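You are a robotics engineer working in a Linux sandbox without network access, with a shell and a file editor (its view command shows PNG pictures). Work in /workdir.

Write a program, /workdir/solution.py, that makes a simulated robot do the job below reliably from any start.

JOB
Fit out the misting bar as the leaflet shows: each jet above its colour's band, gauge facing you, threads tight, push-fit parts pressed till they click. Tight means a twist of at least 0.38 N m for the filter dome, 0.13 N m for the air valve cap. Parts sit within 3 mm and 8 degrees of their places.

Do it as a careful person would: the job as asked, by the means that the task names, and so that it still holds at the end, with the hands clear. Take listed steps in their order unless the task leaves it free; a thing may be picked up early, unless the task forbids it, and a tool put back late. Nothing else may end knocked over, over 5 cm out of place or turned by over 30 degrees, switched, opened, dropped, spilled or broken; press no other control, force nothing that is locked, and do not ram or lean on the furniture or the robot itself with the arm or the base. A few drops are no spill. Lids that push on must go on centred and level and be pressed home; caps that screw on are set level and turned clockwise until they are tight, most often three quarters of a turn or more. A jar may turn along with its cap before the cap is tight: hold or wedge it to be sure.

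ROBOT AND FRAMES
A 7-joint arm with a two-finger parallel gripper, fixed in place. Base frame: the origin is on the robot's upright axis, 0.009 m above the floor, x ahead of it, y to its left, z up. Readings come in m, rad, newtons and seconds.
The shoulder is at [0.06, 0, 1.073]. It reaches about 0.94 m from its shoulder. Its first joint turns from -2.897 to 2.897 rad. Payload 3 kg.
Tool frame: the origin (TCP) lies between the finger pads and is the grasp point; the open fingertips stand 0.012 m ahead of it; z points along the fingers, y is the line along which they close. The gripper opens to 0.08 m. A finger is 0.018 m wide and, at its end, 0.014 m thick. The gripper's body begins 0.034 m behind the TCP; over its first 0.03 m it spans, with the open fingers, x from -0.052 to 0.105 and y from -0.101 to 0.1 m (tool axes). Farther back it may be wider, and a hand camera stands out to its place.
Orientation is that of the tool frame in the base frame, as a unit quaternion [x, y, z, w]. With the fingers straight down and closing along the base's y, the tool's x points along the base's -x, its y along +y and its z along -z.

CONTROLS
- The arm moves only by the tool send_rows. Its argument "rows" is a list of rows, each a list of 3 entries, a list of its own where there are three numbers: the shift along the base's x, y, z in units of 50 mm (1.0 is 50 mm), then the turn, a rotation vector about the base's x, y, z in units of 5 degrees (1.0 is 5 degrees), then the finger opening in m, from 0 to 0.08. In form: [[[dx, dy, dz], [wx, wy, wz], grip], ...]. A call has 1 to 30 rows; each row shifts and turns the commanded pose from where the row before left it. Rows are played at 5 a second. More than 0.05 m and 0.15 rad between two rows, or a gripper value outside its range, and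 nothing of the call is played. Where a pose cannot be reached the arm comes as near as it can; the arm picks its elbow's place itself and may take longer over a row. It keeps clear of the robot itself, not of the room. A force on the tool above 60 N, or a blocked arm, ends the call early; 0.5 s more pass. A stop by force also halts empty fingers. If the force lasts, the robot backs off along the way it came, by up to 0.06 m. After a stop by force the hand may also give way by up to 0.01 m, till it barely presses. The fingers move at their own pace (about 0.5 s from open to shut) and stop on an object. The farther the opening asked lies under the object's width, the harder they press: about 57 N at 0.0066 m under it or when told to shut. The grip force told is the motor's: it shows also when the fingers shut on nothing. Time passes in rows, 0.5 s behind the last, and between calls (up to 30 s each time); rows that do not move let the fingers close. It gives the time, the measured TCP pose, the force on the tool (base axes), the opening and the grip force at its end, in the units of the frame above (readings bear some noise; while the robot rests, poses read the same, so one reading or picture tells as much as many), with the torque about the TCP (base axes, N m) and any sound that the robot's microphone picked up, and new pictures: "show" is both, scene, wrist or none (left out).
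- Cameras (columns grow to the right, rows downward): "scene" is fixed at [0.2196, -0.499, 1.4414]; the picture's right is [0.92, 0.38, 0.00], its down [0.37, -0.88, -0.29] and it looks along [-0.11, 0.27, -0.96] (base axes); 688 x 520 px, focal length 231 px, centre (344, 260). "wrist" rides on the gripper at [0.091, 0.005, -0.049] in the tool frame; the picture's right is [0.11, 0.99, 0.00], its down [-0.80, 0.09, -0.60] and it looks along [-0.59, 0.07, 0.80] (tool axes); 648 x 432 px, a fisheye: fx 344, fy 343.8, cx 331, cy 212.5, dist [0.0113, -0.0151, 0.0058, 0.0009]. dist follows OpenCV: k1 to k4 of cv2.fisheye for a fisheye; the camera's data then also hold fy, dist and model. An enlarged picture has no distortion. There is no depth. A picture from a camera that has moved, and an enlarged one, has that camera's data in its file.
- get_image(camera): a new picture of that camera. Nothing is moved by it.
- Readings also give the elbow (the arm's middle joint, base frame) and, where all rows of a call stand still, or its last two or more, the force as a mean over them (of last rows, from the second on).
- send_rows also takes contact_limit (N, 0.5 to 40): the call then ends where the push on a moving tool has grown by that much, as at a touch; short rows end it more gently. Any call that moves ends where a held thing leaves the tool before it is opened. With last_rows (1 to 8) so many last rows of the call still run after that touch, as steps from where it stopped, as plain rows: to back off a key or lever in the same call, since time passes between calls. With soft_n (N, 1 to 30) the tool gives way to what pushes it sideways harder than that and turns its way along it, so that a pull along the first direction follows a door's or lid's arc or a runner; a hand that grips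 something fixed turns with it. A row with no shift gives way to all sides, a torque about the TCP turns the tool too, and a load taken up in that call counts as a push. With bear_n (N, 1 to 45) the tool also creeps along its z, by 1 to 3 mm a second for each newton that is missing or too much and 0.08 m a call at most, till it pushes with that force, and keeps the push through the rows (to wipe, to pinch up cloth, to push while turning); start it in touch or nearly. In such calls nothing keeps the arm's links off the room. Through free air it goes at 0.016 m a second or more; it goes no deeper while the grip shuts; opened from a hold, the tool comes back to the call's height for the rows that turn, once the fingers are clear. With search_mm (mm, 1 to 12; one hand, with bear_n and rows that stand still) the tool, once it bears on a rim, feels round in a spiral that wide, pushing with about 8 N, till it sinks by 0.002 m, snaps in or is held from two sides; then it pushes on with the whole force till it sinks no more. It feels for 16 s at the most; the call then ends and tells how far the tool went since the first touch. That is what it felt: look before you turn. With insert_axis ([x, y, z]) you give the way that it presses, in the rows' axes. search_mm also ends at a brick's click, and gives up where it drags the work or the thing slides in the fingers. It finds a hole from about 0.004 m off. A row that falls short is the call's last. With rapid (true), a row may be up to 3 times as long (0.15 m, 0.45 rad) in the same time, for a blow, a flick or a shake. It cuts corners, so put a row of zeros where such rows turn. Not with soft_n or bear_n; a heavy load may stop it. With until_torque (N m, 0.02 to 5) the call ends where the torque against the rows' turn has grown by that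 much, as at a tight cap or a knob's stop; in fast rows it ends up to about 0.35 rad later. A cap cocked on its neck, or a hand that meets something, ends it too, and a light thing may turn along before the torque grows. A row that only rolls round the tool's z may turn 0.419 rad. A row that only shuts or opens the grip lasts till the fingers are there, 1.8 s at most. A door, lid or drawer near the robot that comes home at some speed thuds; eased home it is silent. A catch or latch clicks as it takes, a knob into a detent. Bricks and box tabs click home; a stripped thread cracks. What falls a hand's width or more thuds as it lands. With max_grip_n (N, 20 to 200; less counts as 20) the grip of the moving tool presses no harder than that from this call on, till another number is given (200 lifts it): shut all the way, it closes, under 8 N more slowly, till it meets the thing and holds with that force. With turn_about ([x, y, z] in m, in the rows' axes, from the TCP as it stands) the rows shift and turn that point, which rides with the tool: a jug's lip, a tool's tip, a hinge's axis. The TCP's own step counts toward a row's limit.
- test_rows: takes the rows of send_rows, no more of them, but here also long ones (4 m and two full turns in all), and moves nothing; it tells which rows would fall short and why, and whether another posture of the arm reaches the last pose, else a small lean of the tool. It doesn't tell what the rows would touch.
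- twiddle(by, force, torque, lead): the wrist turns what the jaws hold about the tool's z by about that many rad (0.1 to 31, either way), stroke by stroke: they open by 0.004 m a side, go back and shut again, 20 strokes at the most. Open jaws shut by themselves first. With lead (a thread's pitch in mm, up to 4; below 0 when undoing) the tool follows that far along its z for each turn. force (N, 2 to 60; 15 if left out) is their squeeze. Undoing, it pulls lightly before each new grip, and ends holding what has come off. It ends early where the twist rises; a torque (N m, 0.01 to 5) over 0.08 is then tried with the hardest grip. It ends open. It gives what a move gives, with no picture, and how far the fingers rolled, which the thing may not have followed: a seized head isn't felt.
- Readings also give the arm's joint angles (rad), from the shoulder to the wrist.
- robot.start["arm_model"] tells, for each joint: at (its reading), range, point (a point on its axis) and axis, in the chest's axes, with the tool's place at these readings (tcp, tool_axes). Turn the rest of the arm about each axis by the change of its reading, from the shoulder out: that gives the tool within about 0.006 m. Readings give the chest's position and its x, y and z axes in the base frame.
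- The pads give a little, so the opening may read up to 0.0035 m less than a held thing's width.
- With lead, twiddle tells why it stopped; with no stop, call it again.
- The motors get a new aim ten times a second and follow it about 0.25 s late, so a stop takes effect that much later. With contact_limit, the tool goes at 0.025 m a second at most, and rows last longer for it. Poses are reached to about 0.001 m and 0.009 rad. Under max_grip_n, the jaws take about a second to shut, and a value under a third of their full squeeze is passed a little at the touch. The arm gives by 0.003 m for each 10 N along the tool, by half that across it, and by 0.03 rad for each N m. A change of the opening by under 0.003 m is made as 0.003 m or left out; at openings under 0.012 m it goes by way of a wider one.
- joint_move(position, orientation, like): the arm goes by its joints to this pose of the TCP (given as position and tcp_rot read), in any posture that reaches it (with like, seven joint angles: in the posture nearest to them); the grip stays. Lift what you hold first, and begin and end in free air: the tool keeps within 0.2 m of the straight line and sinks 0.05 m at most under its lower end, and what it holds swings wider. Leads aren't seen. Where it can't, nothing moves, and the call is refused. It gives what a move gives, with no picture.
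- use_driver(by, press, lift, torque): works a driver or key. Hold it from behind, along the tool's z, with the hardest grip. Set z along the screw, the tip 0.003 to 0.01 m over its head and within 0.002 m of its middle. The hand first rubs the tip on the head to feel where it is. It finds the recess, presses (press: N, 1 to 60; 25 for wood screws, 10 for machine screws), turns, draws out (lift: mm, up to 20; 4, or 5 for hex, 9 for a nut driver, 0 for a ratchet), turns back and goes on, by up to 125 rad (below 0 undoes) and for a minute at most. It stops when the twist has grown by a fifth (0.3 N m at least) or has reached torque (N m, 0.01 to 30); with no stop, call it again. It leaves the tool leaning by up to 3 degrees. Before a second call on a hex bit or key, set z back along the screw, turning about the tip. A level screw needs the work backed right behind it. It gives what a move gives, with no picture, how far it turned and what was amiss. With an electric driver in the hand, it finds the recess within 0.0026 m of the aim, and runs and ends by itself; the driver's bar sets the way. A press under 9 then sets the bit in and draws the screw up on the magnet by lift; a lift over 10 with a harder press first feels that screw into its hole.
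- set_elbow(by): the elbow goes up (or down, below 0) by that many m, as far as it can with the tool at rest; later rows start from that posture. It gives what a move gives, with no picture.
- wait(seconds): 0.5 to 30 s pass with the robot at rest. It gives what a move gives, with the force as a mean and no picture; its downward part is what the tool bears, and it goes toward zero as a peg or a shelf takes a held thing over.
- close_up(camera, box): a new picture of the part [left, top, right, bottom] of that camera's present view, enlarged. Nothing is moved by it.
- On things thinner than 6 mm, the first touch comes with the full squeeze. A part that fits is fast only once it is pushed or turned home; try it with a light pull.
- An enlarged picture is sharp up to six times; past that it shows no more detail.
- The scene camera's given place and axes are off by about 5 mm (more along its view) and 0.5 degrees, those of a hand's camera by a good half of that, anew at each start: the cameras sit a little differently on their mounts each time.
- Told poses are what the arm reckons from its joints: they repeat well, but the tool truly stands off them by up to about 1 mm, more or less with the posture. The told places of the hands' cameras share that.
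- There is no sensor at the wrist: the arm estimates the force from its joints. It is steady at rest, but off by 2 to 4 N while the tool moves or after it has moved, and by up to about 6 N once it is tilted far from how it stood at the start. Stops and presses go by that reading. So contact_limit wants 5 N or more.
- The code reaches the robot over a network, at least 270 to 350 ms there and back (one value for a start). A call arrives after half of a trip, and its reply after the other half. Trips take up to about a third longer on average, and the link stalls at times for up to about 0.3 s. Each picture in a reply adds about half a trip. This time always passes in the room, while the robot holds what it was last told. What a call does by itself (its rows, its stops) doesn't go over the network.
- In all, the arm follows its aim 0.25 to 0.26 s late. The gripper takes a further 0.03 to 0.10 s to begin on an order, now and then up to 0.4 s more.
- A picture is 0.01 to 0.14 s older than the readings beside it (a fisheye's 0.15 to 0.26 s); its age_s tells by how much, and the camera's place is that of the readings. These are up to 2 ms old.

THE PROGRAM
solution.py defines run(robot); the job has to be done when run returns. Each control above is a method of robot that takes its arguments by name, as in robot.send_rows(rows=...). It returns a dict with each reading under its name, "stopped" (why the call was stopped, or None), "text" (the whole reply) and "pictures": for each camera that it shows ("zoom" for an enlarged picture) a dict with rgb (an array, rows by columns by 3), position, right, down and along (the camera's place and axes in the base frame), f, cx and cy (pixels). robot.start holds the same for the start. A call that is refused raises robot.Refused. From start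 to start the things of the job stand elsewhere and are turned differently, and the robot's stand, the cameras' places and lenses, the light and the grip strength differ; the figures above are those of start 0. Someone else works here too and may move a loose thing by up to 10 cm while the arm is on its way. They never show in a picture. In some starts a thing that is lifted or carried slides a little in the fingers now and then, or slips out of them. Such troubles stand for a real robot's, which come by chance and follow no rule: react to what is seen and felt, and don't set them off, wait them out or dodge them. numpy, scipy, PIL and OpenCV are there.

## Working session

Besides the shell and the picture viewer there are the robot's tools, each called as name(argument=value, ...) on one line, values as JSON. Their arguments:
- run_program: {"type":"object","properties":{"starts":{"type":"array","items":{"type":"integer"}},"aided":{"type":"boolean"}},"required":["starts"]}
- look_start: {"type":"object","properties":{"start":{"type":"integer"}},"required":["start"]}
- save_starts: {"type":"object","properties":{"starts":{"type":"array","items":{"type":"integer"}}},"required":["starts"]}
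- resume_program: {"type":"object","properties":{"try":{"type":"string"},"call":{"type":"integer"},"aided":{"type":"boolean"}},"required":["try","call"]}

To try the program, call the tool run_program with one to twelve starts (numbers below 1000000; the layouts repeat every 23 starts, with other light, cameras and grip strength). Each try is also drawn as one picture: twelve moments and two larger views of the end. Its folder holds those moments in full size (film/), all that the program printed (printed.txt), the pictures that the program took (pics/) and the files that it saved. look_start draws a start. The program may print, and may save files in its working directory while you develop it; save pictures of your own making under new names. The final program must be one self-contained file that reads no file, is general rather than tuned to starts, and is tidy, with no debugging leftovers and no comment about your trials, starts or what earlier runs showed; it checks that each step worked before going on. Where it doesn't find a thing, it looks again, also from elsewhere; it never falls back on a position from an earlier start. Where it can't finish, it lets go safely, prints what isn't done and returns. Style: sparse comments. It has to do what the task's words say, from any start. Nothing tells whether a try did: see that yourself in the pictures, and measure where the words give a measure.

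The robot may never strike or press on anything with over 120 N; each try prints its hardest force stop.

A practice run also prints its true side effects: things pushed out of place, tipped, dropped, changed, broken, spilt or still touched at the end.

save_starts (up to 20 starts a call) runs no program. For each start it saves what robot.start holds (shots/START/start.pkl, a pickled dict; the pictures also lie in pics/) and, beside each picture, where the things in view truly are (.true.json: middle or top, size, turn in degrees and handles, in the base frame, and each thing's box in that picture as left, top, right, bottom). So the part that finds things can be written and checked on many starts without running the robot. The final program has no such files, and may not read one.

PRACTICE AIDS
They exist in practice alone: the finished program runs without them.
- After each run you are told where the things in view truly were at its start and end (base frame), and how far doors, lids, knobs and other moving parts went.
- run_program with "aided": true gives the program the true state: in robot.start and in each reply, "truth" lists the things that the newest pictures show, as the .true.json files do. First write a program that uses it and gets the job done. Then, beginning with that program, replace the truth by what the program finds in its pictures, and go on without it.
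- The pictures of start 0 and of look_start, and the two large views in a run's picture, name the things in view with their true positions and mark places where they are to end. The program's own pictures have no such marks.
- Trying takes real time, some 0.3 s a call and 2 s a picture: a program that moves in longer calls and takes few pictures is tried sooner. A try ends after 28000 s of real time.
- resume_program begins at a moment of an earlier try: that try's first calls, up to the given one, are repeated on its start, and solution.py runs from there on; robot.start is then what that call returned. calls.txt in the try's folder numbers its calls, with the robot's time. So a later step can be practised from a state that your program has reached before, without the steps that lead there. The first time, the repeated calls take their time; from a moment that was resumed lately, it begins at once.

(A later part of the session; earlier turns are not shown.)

View /tmp/m.png

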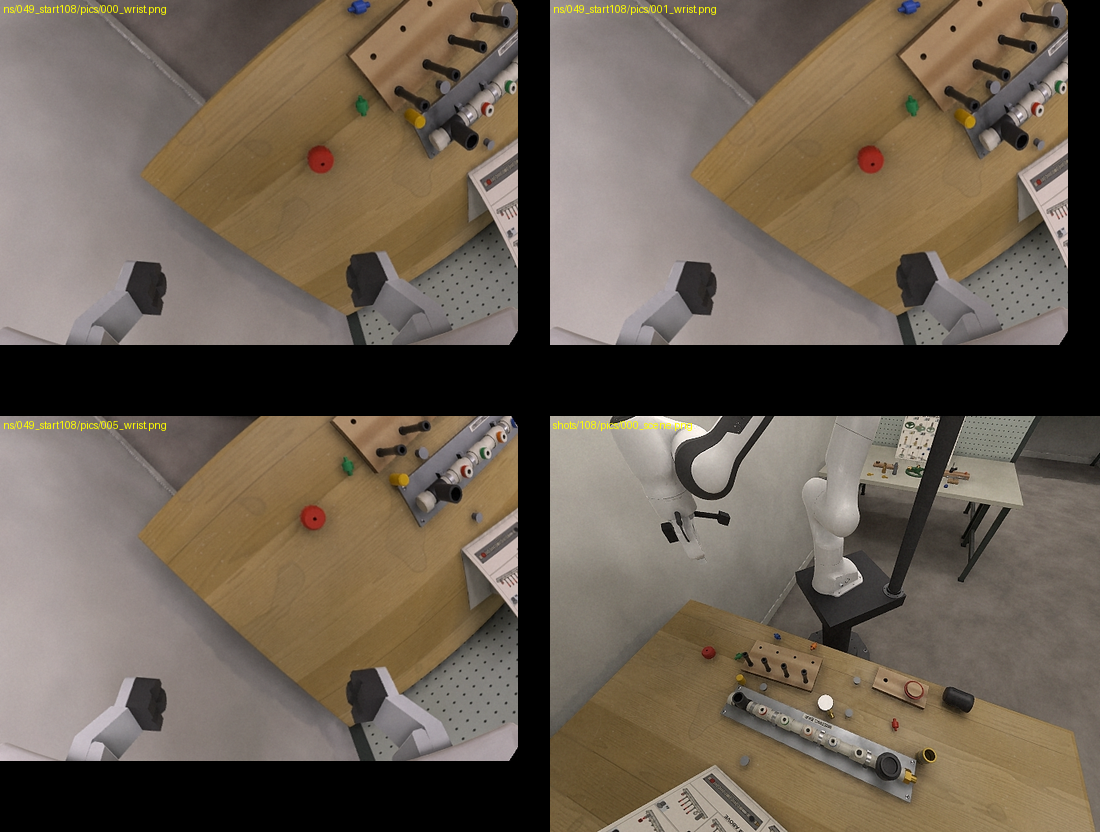

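```bash
cd /workdir && wc -l src/*.py && grep -n "def \|^class " src/i_job.py
```

```text
    86 src/a_geom.py
    99 src/b_lathe.py
   229 src/c_view.py
    83 src/d_models.py
    89 src/e_bar.py
   419 src/f_bench.py
   186 src/g_arm.py
   278 src/h_plan.py
   541 src/i_job.py
  2010 total
10:class Job:
11:    def __init__(self, robot):
19:    def planner(self, *but):
22:    def travel(self, goal, opening=None):
42:    def withdraw(self):
48:    def viewpoint(self, point, distance, roll, pitch):
54:    def look_at(self, point, distance, radius, roll=0.0, pitch=-0.5):
61:    def share_seen(self, part, tool):
66:    def spot(self):
82:    def find_bar(self):
110:    def tour(self, roll=0.0):
113:    def survey(self):
121:    def seek(self, part, slot):
137:    def sight(self, part, slot=None, view=None):
150:    def inspect(self, part):
160:    def take(self, part, choose):
193:    def close_on(self, tool, opening, width, part):
201:    def descend(self, tool, opening):
208:    def pinch_lightly(self, width):
222:    def drag(self, part):
241:    def make_room(self, part):
254:    def move_away(self, part):
258:    def check_hold(self):
272:    def write_off(self):
276:    def let_go(self):
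283:    def set_down(self, rest, look=True):
293:    def sight_mouth(self, slot):
302:    def insert(self, slot):
329:    def stop_short(self, slot, home, planner):
334:    def lower(self, lowest, height):
351:    def press_home(self):
364:    def settle_ring(self, ring, slot):
387:    def screw(self, part, slot):
401:    def advance(self, part, slot):
441:    def recover(self):
459:    def future(self, part):
467:    def move_out(self, turn_of):
488:    def attempt(self, step):
498:    def fill(self, slot):
499:        def effort(part):
519:    def do(self):
539:def run(robot):
```

```bash
cd /workdir && sed -n 1,300p src/i_job.py
```

```text
# ---------------------------------------------------------------- the job

TILES = [(x, -0.17) for x in (0.42, 0.18, -0.06, -0.3)] + [(x, 0.03) for x in (-0.3, -0.06, 0.18, 0.42)]
ATTEMPTS = 12
TIGHT = {"cap": 0.35, "dome": 0.8}
HARDEST_PRESS = 53
SEATED = 2.5 * MM


class Job:
    def __init__(self, robot):
        self.arm = Arm(robot)
        self.troubles = (Setback, robot.Refused)
        self.bench = self.held = self.hold = self.span = None
        self.slots = []

    # ---- getting about

    def planner(self, *but):
        return Planner(self.arm, self.bench, self.bench.solids(*but))

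    def travel(self, goal, opening=None):
        """Goes up, across and down, just high enough to pass over everything."""
        arm, relief = self.arm, self.planner().relief
        path = [arm.aim] + arm.between(arm.aim, goal)
        points = hand_points(round(max(arm.width, 0) / MM))
        if self.held:
            points = np.concatenate([points, self.hold(self.held.shape.points)])
        elif opening is not None:
            points = np.concatenate([points, hand_points(round(opening / MM))])
        level = max(pose.p[2] + relief.lift(pose(points), WIDE) for pose in path) + 0.018
        path = [pose.shifted(UP * max(level - pose.p[2], 0)) for pose in path]
        if opening is not None:
            if level > arm.aim.p[2] + 0.012:
                arm.go(path[0])
            arm.opening = opening
        stride = 0.035 if not self.held else 0.008 if self.held.kind == "ring" else 0.018
        arm.go(path[0], *path, path[-1], goal, stride=stride)
        if goal.axis[2] < -0.9 and not self.held:
            arm.raise_elbow()

    def withdraw(self):
        """Takes the hand up and back, clear of everything."""
        bearing = self.arm.bearing(self.bench.bar.p)
        place = self.arm.shoulder * [1, 1, 0] + heading(bearing) * 0.48 + UP * (self.bench.level + 0.33)
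        self.travel(Pose(place, hand_down(bearing)))

    def viewpoint(self, point, distance, roll, pitch):
        arm, planner = self.arm, self.planner()
        tools = (arm.aimed_at(point, hand_down(arm.bearing(point) + roll, pitch), distance, 0.1)
                 for pitch in np.arange(pitch, 0.8, 0.1))
        return next((tool for tool in tools if planner.relief.hand_lift(tool, 0.08, WIDE) < -0.02 and planner.reaches(tool)), None)

    def look_at(self, point, distance, radius, roll=0.0, pitch=-0.5):
        tool = self.viewpoint(point, distance, roll, pitch)
        if not tool:
            return []
        self.travel(tool, 0.08)
        return [self.arm.close_up(point, radius)]

    def share_seen(self, part, tool):
        return Match(self.arm.camera(tool), part.shape, part.pose, MM, self.bench.around(part, part.pose.p)).share

    # ---- finding things

    def spot(self):
        """Swings round until the bar is in sight, and returns roughly where it is."""
        arm, best = self.arm, (0.0, None)
        first = arm.bearing(arm.tool.p)
        for bearing in first + np.array([0, -0.7, 0.7, 1.4, -1.4]):
            goal = Pose(arm.shoulder * [1, 1, 0] + heading(bearing) * 0.55 + UP * (BENCH_HEIGHT + 0.38), hand_down(bearing, -0.15))
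            arm.go(*arm.between(arm.aim, goal))
            best = max(best, spot_bar(arm.picture()), key=lambda b: b[0])
            if best[0] > 0.3:
                break
        if best[1] is None:
            raise Setback("the misting bar is not in sight")
        goal = arm.aimed_at(best[1]([0.06, 0, 0.03]), hand_down(azimuth(best[1].R[:, 1]), -0.1), 0.36, 0.15)
        arm.go(*arm.between(arm.aim, goal))
        return spot_bar(arm.picture())[1] or best[1]

    def find_bar(self):
        """Measures the bar from several sides, which also tells how the camera sits on the hand."""
        arm = self.arm
        arm.grip(0)
        notch = arm.close_up(arm.tool(UP * 3 * MM), 0.018)
        arm.opening = 0.08
        rough = self.spot()
        sightings = [s for x in (-0.03, 0.16) for s in sight_ports(arm.close_up(rough([x, 0, 0.05]), 0.14), rough, 1.0, 0.026)]
        if len(sightings) < 4:
            raise Setback("the ports of the misting bar are not in sight")
        bar, scale, arm.mount, _ = solve_bar(sightings, rough)
        views = []
        for x, yaw, pitch, ahead in ((0.03, 0, -0.15, 0), (0.1, 1.3, 0, 0), (0.1, -1.3, 0, 0), (0.16, 0, 0.5, 0.35)):
            point = bar([x, 0, PORT_TOP * MM])
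            tool = arm.aimed_at(point, hand_down(azimuth(bar.R[:, 1]) + yaw, pitch), 0.195, ahead)
            tool.p[2] = max(tool.p[2], bar.p[2] + 0.15)
            if arm.solve(tool) is not None:
                arm.go(*arm.between(arm.aim, tool))
                views.append(arm.close_up(point, 0.06))
                sightings += sight_ports(views[-1], bar, scale, 0.02)
                bar, scale, arm.mount, _ = solve_bar(sightings, rough)
        notch.remount(arm.mount)
        bar, scale, arm.mount, misses = solve_bar(sightings + sight_notch(notch), rough)
        if (misses < MM).sum() < 8 or not views:
            raise Setback("the misting bar could not be measured")
        self.bench = Bench(bar, scale, views)
        self.slots = self.bench.slots()

    def tour(self, roll=0.0):
        return [view for x, y in TILES for view in self.look_at(self.bench.bar([x, y, 0]), 0.42, 0.2, roll)]

    def survey(self):
        bench, views = self.bench, self.tour()
        bench.map_top(views)
        bench.search(views)
        if not all(part.pose for part in bench.parts):
            bench.search(self.tour(0.8))
        bench.map_holders(views)

    def seek(self, part, slot):
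        """Looks for a part that is not where it was: there first, then all over the bench."""
        bench = self.bench
        if part.last is not None and norm((part.last - slot.mouth)[:2]) < 0.04:
            for view in self.look_at(slot.seat(part.shape.middle), 0.22, part.shape.reach + 0.016, pitch=0):
                part.pose = bench.in_mouth(view, part, slot.seat)
        for roll in 0.04 * part.setbacks + np.array([0, -0.9, 0.9]):
            if part.last is not None and not part.pose:
                bench.search(self.look_at(np.array([*part.last[:2], bench.level]), 0.33, 0.15, roll))
            if not part.pose:
                bench.review(self.tour(roll))
        if not part.pose:
            part.setbacks += 3
            bench.refuted.clear()
            raise Setback(f"the {part.name} is not to be found")

    def sight(self, part, slot=None, view=None):
        """A close look at a part that should be about where it was left, or in that slot."""
        bench, pose = self.bench, part.pose
        seat = slot and Pose(slot.seat.p, swing(pose.axis, UP) @ pose.R)
        part.last = (seat or pose)(part.shape.middle)
        view = view or self.arm.close_up(part.last, part.shape.reach + 0.016)
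        part.pose = (seat and bench.in_mouth(view, part, seat)) or bench.confirm(view, part, pose)
        if not part.pose:
            bench.refuted.append((part.kind, part.last))
            raise Setback(f"the {part.name} is not where it was expected")
        if part.kind == "gauge":
            bench.find_dial([view], part)

    def inspect(self, part):
        """Goes to where the part shows well, and takes a close look."""
        middle, first = part.pose(part.shape.middle), 0.3 * (part.setbacks % 3 - 1)
        tools = [tool for roll in (0, 0.9, -0.9, 2.2, 3.1) if (tool := self.viewpoint(middle, 0.24, first + roll, -0.1))]
        if tools:
            self.travel(max(tools, key=lambda tool: min(self.share_seen(part, tool), 0.8)), 0.08)
            self.sight(part)

    # ---- handling

    def take(self, part, choose):
        """Grips the part as choose(planner) says, and returns the rest of what that says."""
        arm, looked = self.arm, False
        for _ in range(4):
            plan = choose(self.planner(part))
            if not plan:
                raise Setback(f"there is no room to grip the {part.name}")
            grasp, rest = plan
            hover = grasp.tool.shifted(UP * (0.03 + 0.6 * part.shape.reach))
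            if looked and norm(rotvec(hover.R @ arm.tool.R.T)) < 0.35 and norm(hover.p - arm.tool.p) < 0.025:
                break
            if looked or self.share_seen(part, hover) > 0.45:
                self.travel(hover, max(grasp.opening, 0.045))
                if self.share_seen(part, hover) > 0.45:
                    self.sight(part)
            else:
                self.inspect(part)
            looked = True
        part.shunned.append(grasp.tool)
        self.close_on(grasp.tool, grasp.opening, grasp.width, part)
        part.shunned.clear()
        hold = grasp.tool.inv() * part.pose
        if grasp.square:
            grip = hold(UP * HANDLING[part.kind].grip * self.bench.mm)
            hold = hold.turned(swing(hold.axis, hold.axis * [1, 0, 1]), grip).shifted(-EY * grip[1])
        self.held, self.hold, self.span = part, hold, arm.width
        part.pose, part.handled, part.cornered, part.efforts, arm.slipped_at = None, True, False, 0, None
        if arm.move(arm.aim.shifted(UP * 0.024), stride=0.003 if part.kind == "ring" else 0.005, contact_limit=40):
            raise Setback(f"the {part.name} does not come up")
        if part.kind == "ring" or arm.slipped_at is not None:
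            self.check_hold()
        return rest

    def close_on(self, tool, opening, width, part):
        arm = self.arm
        self.descend(tool, opening)
        if part.kind == "ring" and width > part.shape.radius:
            return self.pinch_lightly(2 * part.shape.radius)
        if not 0.3 * width < arm.grip(0, HANDLING[part.kind].force) < width + 0.008:
            raise Setback(f"the fingers did not get the {part.name}")

    def descend(self, tool, opening):
        arm = self.arm
        arm.opening = opening
        arm.go(tool.shifted(UP * max(arm.aim.p[2] - tool.p[2] - 0.012, 0.01)))
        if arm.move(tool, stride=0.005, contact_limit=9) and arm.tool.p[2] > tool.p[2] + 2 * MM:
            raise Setback("the fingers met something on their way down")

    def pinch_lightly(self, width):
        """A ring squeezed with more than a touch buckles and springs out. The jaws go by whole millimetres,
        so the hand turns between tries till it finds a diameter that suits them."""
        arm, tool, aim = self.arm, self.arm.aim, round(width / MM)
        for k in range(40):
            arm.grip(width + 5 * MM)
            arm.move(tool * Pose(R=turn(UP * 0.22 * np.sin(0.45 * (k // 2)))))
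            arm.grip(aim * MM)
            squeeze = arm.mean_squeeze() if 0.25 < arm.squeeze < 2 else arm.squeeze
            if 0.55 - 0.006 * k < squeeze < 1 + 0.02 * k:
                return
            aim += 1 if squeeze > 1 else -1
        raise Setback("the fingers did not get the ring")

    def drag(self, part):
        """Slides a low part out of a corner with the fingertips on top of it; tells whether that was possible."""
        arm = self.arm
        self.inspect(part)
        plan = self.planner(part).drag(part)
        if not plan:
            return False
        tool, shift = plan
        self.travel(tool.shifted(UP * 0.03), 0)
        arm.move(tool.shifted(-UP * 5 * MM), stride=0.002, contact_limit=6)
        for _ in range(5):
            if arm.force[2] < 7:
                arm.move(arm.aim.shifted(-UP * 2 * MM))
        arm.move(arm.aim.shifted(shift), stride=0.003, contact_limit=20)
        part.pose = part.pose.shifted((arm.tool.p - tool.p) * [1, 1, 0])
        arm.go(arm.aim.shifted(UP * 0.045), stride=0.012)
        self.inspect(part)
        return True

    def make_room(self, part):
        """Frees a part that can't be gripped, by moving a neighbour or by sliding it."""
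        self.inspect(part)
        if self.planner(part).ease(part) < np.inf:
            return
        near = [p for p in self.bench.parts if p.pose and p is not part and not p.fitted and p.kind != "ring"]
        for other in sorted(near, key=lambda p: norm(p.pose.p - part.pose.p))[:3]:
            if self.planner(part, other).ease(part) < np.inf and self.planner(other).ease(other) < np.inf:
                return self.move_away(other)
        if not self.drag(part):
            part.cornered = True
            raise Setback(f"there is no room to grip the {part.name}")

    def move_away(self, part):
        slot, later = self.future(part)
        self.set_down(self.take(part, lambda planner: planner.detour(part, slot, later)))

    def check_hold(self):
        """Looks how the part sits in the fingers."""
        arm, part = self.arm, self.held
        pose, found = arm.tool * self.hold, None
        if arm.width > self.span / 4:
            found = self.bench.in_fingers(arm.close_up(pose(part.shape.middle), part.shape.reach + 0.01), part, pose, arm.squeeze < 5)
        if found:
            self.hold = arm.tool.inv() * found
        elif arm.width > self.span / 4 and arm.squeeze > 5:
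            raise Setback(f"the {part.name} sits askew in the fingers")
        else:
            self.write_off()
            raise Setback(f"the {part.name} has slipped out of the fingers")

    def write_off(self):
        arm = self.arm
        self.held.last, self.held = arm.tool.p if arm.slipped_at is None else arm.slipped_at, None

    def let_go(self):
        arm = self.arm
        arm.grip(arm.width + 0.01)
        if self.held:
            self.held.pose, self.held = arm.tool * self.hold, None
        arm.go(arm.aim.shifted(UP * 0.045), stride=0.012)

    def set_down(self, rest, look=True):
        arm, part = self.arm, self.held
        tool = rest * self.hold.inv()
        self.travel(tool.shifted(UP * 0.02))
        if look:
            self.check_hold()
        arm.move(tool, stride=0.003, contact_limit=7)
        self.let_go()
        part.pose = rest

    def sight_mouth(self, slot):
        """How far the mouth lies off its expected place, as the hand's camera has it now."""
        arm, (shape, pose) = self.arm, slot.host
        view = arm.close_up(slot.mouth - UP * 5 * MM, shape.radius + 0.012)
        others = [(s, p) for s, p in self.bench.solids() if norm(p.p - slot.mouth) < 0.1 and s is not shape]
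        others.append((self.held.shape, arm.tool * self.hold))
        found = fit([view], shape, pose, [1.2 * MM, 1.2 * MM, 0.5 * MM, 1e-4, 1e-4, 1e-4], others, (3 * MM,) + FINE)
        return found.p - pose.p
```

```bash
cd /workdir && sed -n 300,545p src/i_job.py
```

```text
        return found.p - pose.p

    def insert(self, slot):
        """Carries the held part to its place and lowers it in."""
        arm, planner, tries = self.arm, self.planner(), 0
        above = UP * (slot.depth + 0.007 + (50 * self.bench.mm if slot.kind == "dome" else 0))
        for _ in range(8):
            seat = planner.seating(slot, self.hold, arm.width)
            if not seat or tries == 3:
                break
            hover = seat.shifted(above) * self.hold.inv()
            if norm(rotvec(hover.R @ arm.tool.R.T)) < 0.4 and norm((hover.p - arm.tool.p)[:2]) < 0.02:
                arm.go(arm.aim.shifted(UP * max(hover.p[2] - arm.aim.p[2], 0)), hover, stride=0.01)
            else:
                self.travel(hover)
            self.check_hold()
            if angle((arm.tool * self.hold).axis, UP) > 0.12:
                continue
            tries += 1
            home = seat.shifted(self.sight_mouth(slot)) * self.hold.inv()
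            short = self.stop_short(slot, home, planner)
            rests_at = {"thread": slot.depth - 1.2 * MM * (1 + (slot.kind == "cap")), "click": max(3 * MM, short + MM),
                        "loose": short + 1.5 * MM}[HANDLING[slot.kind].fixing]
            arm.go(home.shifted(above - UP * 3 * MM))
            self.lower(home.shifted(UP * short), home.p[2] + rests_at)
            if arm.tool.p[2] < home.p[2] + rests_at + MM:
                return
        raise Setback(f"the {slot.name} does not go into its place")

    def stop_short(self, slot, home, planner):
        if HANDLING[slot.kind].fixing == "loose":
            return max(planner.relief.hand_lift(home, self.arm.width + 2 * MM, SNUG) + 0.5 * MM, 0)
        return 3 * MM if slot.kind == "gauge" else 0

    def lower(self, lowest, height):
        """Lowers the held part; if the tool stops above that height, rubs the part round on the rim till it sinks."""
        arm, twist = self.arm, 0.22 * (self.held.kind == "cartridge")
        arm.move(lowest, stride=0.003, contact_limit=8)
        caught = np.inf
        while height < arm.tool.p[2] < caught - 1.2 * MM:
            caught = arm.tool.p[2]
            pressed = Pose([*lowest.p[:2], caught - 2.5 * MM], lowest.R)
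            for k in range(24):
                rubbed = pressed.turned(turn(UP * twist * np.sin(0.7 * k)), (pressed * self.hold).p)
                arm.move(rubbed.shifted(heading(k * np.pi / 3) * (1.7 + 0.1 * k) * MM))
                if arm.tool.p[2] < caught - 1.3 * MM:
                    lowest = Pose([*arm.tool.p[:2], lowest.p[2]], rubbed.R)
                    break
            arm.move(Pose([*lowest.p[:2], arm.tool.p[2]], lowest.R))
            arm.move(lowest, stride=0.003, contact_limit=10)

    def press_home(self):
        """Presses the held part down, harder step by step, till it clicks."""
        arm = self.arm
        way = -UP - 0.18 * heading(arm.bearing(arm.tool.p))  # a loaded arm gives outward as well as upward
        lowest = arm.tool.p[2] - 6 * MM
        for _ in range(20):
            if arm.clicked or norm(arm.force) > HARDEST_PRESS or arm.tool.p[2] < lowest:
                break
            if arm.move(arm.aim.shifted(way * (5 if norm(arm.force) < 38 else 2) * MM), stride=0.0025):
                break
        arm.move(arm.tool, stride=0.005)
        return arm.clicked

    def settle_ring(self, ring, slot):
        """Centres a ring that hangs on the rim of the neck between the fingers, and slides it down with their tips."""
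        arm, planner, width = self.arm, self.planner(ring), 2 * ring.shape.radius
        tools = [Pose(slot.seat.p + UP * 13 * MM, hand_down(arm.bearing(slot.mouth) + k * np.pi / 12)) for k in range(-6, 7)]
        tools = [tool for tool in tools if planner.relief.hand_lift(tool, 0.08, ROOMY) < 0 and planner.reaches(tool)]
        if not tools:
            raise Setback("there is no room to centre the ring")
        off = ring.pose.p - slot.seat.p + 0.01 * ring.pose.axis
        for side in (np.cross(off, UP), off):
            tool = max(tools, key=lambda tool: abs(tool.R[:, 1] @ side))
            self.travel(tool.shifted(UP * 0.04), 0.08)
            self.descend(tool, 0.08)
            for spare in (8, 4.5, 1):
                arm.grip(width + spare * MM)
            if side is off and ring.pose.axis[2] < 0.99:  # it is wedged askew, so one pad eases its low side up
                inward = tool.shifted(-unit(ring.pose.axis * [1, 1, 0]) * 3.5 * MM)
                for pose in (inward, inward.shifted(UP * 7 * MM), tool.shifted(UP * 7 * MM)):
                    arm.move(pose, stride=0.002)
            self.let_go()
        arm.grip(46 * self.bench.mm)
        arm.move(tool.shifted(UP * ring.shape.height), stride=0.004, contact_limit=6)
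        self.let_go()

    def screw(self, part, slot):
        arm = self.arm
        grip, bearing = part.pose.p + UP * (HANDLING[part.kind].grip * self.bench.mm + PAD_NOTCH[2]), arm.bearing(slot.mouth)
        leans = (Pose(grip, hand_down(bearing, pitch)) for pitch in np.arange(0, 0.2, 0.01))
        tool = next((tool for tool in leans if arm.solve(tool.shifted(heading(bearing) * 4 * MM)) is not None), None)
        if not tool:
            raise Setback(f"the {part.name} is too far off to be turned")
        width = 2 * part.shape.radius
        self.travel(tool.shifted(UP * 0.05), width + 0.014)
        self.close_on(tool, width + 0.014, width, part)
        stopped = arm.twiddle(by=20, force=35, lead=2.5, torque=TIGHT[part.kind])
        self.let_go()
        return "torque" in (stopped or "")

    def advance(self, part, slot):
        """Takes the part one step toward its place."""
        arm, fixing = self.arm, HANDLING[part.kind].fixing
        if not part.pose:
            self.seek(part, slot)
        fast = fixing == "loose"
        if fixing == "thread" and slot.rise(part.pose) < np.inf:
            if part.efforts and slot.rise(part.pose) > 2 * SEATED:  # the thread has not taken
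                part.setbacks += 3
                return self.move_away(part)
            fast = self.screw(part, slot)
            part.efforts += 1
        elif fixing == "loose" and slot.rise(part.pose) < SEATED:
            part.fitted = True
            return
        elif part.kind == "ring" and norm(part.pose.p - slot.mouth) < 0.011 and part.efforts < 4:
            part.efforts += 1
            self.settle_ring(part, slot)
        elif self.planner(part).ease(part) == np.inf:
            return self.make_room(part)
        else:
            rest = self.take(part, lambda planner: planner.next_move(part, slot))
            if rest:
                return self.set_down(rest)
            arm.clicked = False
            self.insert(slot)
            facing = part.kind != "gauge" or angle((arm.tool * self.hold).R[:, 1], slot.seat.R[:, 1]) < 0.06
            if fixing == "click" and facing:
                fast = self.press_home()
                if not fast:
                    self.check_hold()
                    if norm(((arm.tool * self.hold).p - slot.mouth)[:2]) > 7 * MM:
                        raise Setback(f"the {part.name} has missed its place")
            self.let_go()
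        self.sight(part, slot)
        if fast and part.kind == "gauge":
            self.bench.find_dial(self.look_at(part.pose(GAUGE_CENTRE * MM), 0.22, 0.05, pitch=0.1), part)
            fast = angle(part.pose.R[:, 1], slot.seat.R[:, 1]) < np.radians(6)
        part.fitted = fast and slot.rise(part.pose) < SEATED

    def recover(self):
        """Gets the hand free and empty again after a setback."""
        arm = self.arm
        if self.held and arm.width < self.span / 4:
            self.write_off()
        part = self.held
        arm.move(arm.tool, stride=0.005)
        if not part:
            arm.grip(arm.width + 0.01 * (arm.squeeze > 0.5))
        if arm.tool.p[2] < self.bench.level + 0.22 and arm.move(arm.aim.shifted(UP * 0.032), stride=0.005, contact_limit=20):
            arm.move(arm.tool, stride=0.005)
            return self.let_go()
        if arm.stuck:
            self.withdraw()
            arm.unwind()
        if part:
            self.set_down(self.planner().way_out(part, self.hold), look=False)

    def future(self, part):
        """The part's slot, and a planner for the time when the slots before that are filled."""
        index = max(i for i, slot in enumerate(self.slots) if slot.name == part.name)
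        earlier = self.slots[:index]
        gone = [p for p in self.bench.parts if p.name != part.name and any(slot.name == p.name for slot in earlier)]
        seated = [(self.bench.shapes[slot.kind], slot.seat.shifted(UP * 5 * MM)) for slot in earlier]
        return self.slots[index], Planner(self.arm, self.bench, self.bench.solids(part, *gone) + seated)

    def move_out(self, turn_of):
        """Moves out the parts that would be boxed in by the time of their turn."""
        for part in self.bench.parts:
            for _ in range(5):
                if part.fitted or not part.pose or part.name == turn_of.name or part.pose is part.safe_at:
                    break
                slot, later = self.future(part)
                then = np.inf if part.cornered else later.ease(part)
                if then < 1.2:
                    part.safe_at = part.pose
                elif self.planner(part).ease(part) < then - 0.4:
                    self.attempt(lambda: self.move_away(part))
                elif then < np.inf or part.cornered:
                    break
                elif self.planner(part).drag(part):
                    self.attempt(lambda: self.drag(part))
                else:
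                    part.cornered = True
                if not part.pose and not self.held:
                    self.attempt(lambda: self.seek(part, slot))

    def attempt(self, step):
        """Tells whether the step went through; if it didn't, the hand is got free and empty."""
        for count, action in enumerate([step] + [self.recover] * 3):
            try:
                action()
                return count == 0
            except self.troubles as trouble:
                print(trouble)
        return False

    def fill(self, slot):
        def effort(part):
            return part.setbacks + (min(self.planner(part).ease(part), 4) + norm(part.pose.p - slot.seat.p) if part.pose else 5)

        self.move_out(slot)
        spare = [part for part in self.bench.parts if part.name == slot.name and not part.fitted]
        part = spare[0]
        for _ in range(2 * ATTEMPTS):
            place = part.pose.p if part.pose else part.last
            if spare[1:] and (place is None or norm((place - slot.mouth)[:2]) > 0.02 or part.setbacks > 3):
                part = min(spare, key=effort)
            if part.setbacks > ATTEMPTS or self.held:
                break
            if not self.attempt(lambda: self.advance(part, slot)):
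                part.setbacks += 1
                if part.setbacks % 3 == 0 and not self.held:
                    self.attempt(lambda: self.bench.review(self.tour()))
            if part.fitted:
                return True
        return False

    def do(self):
        """Fills the slots in their order; returns the names of those that are left."""
        for tries_left in (2, 1, 0):
            try:
                self.find_bar()
                self.survey()
                break
            except self.troubles as trouble:
                print(trouble)
                if not tries_left:
                    return ["every part"]
        left = list(self.slots)
        while left and self.fill(left[0]):
            left.pop(0)
        if self.held:
            self.attempt(self.recover)
        self.attempt(self.withdraw)
        return [slot.name for slot in left]


def run(robot):
    left = Job(robot).do()
    print("Not fitted: " + ", ".join(left) if left else "The misting bar is fitted out.")
```

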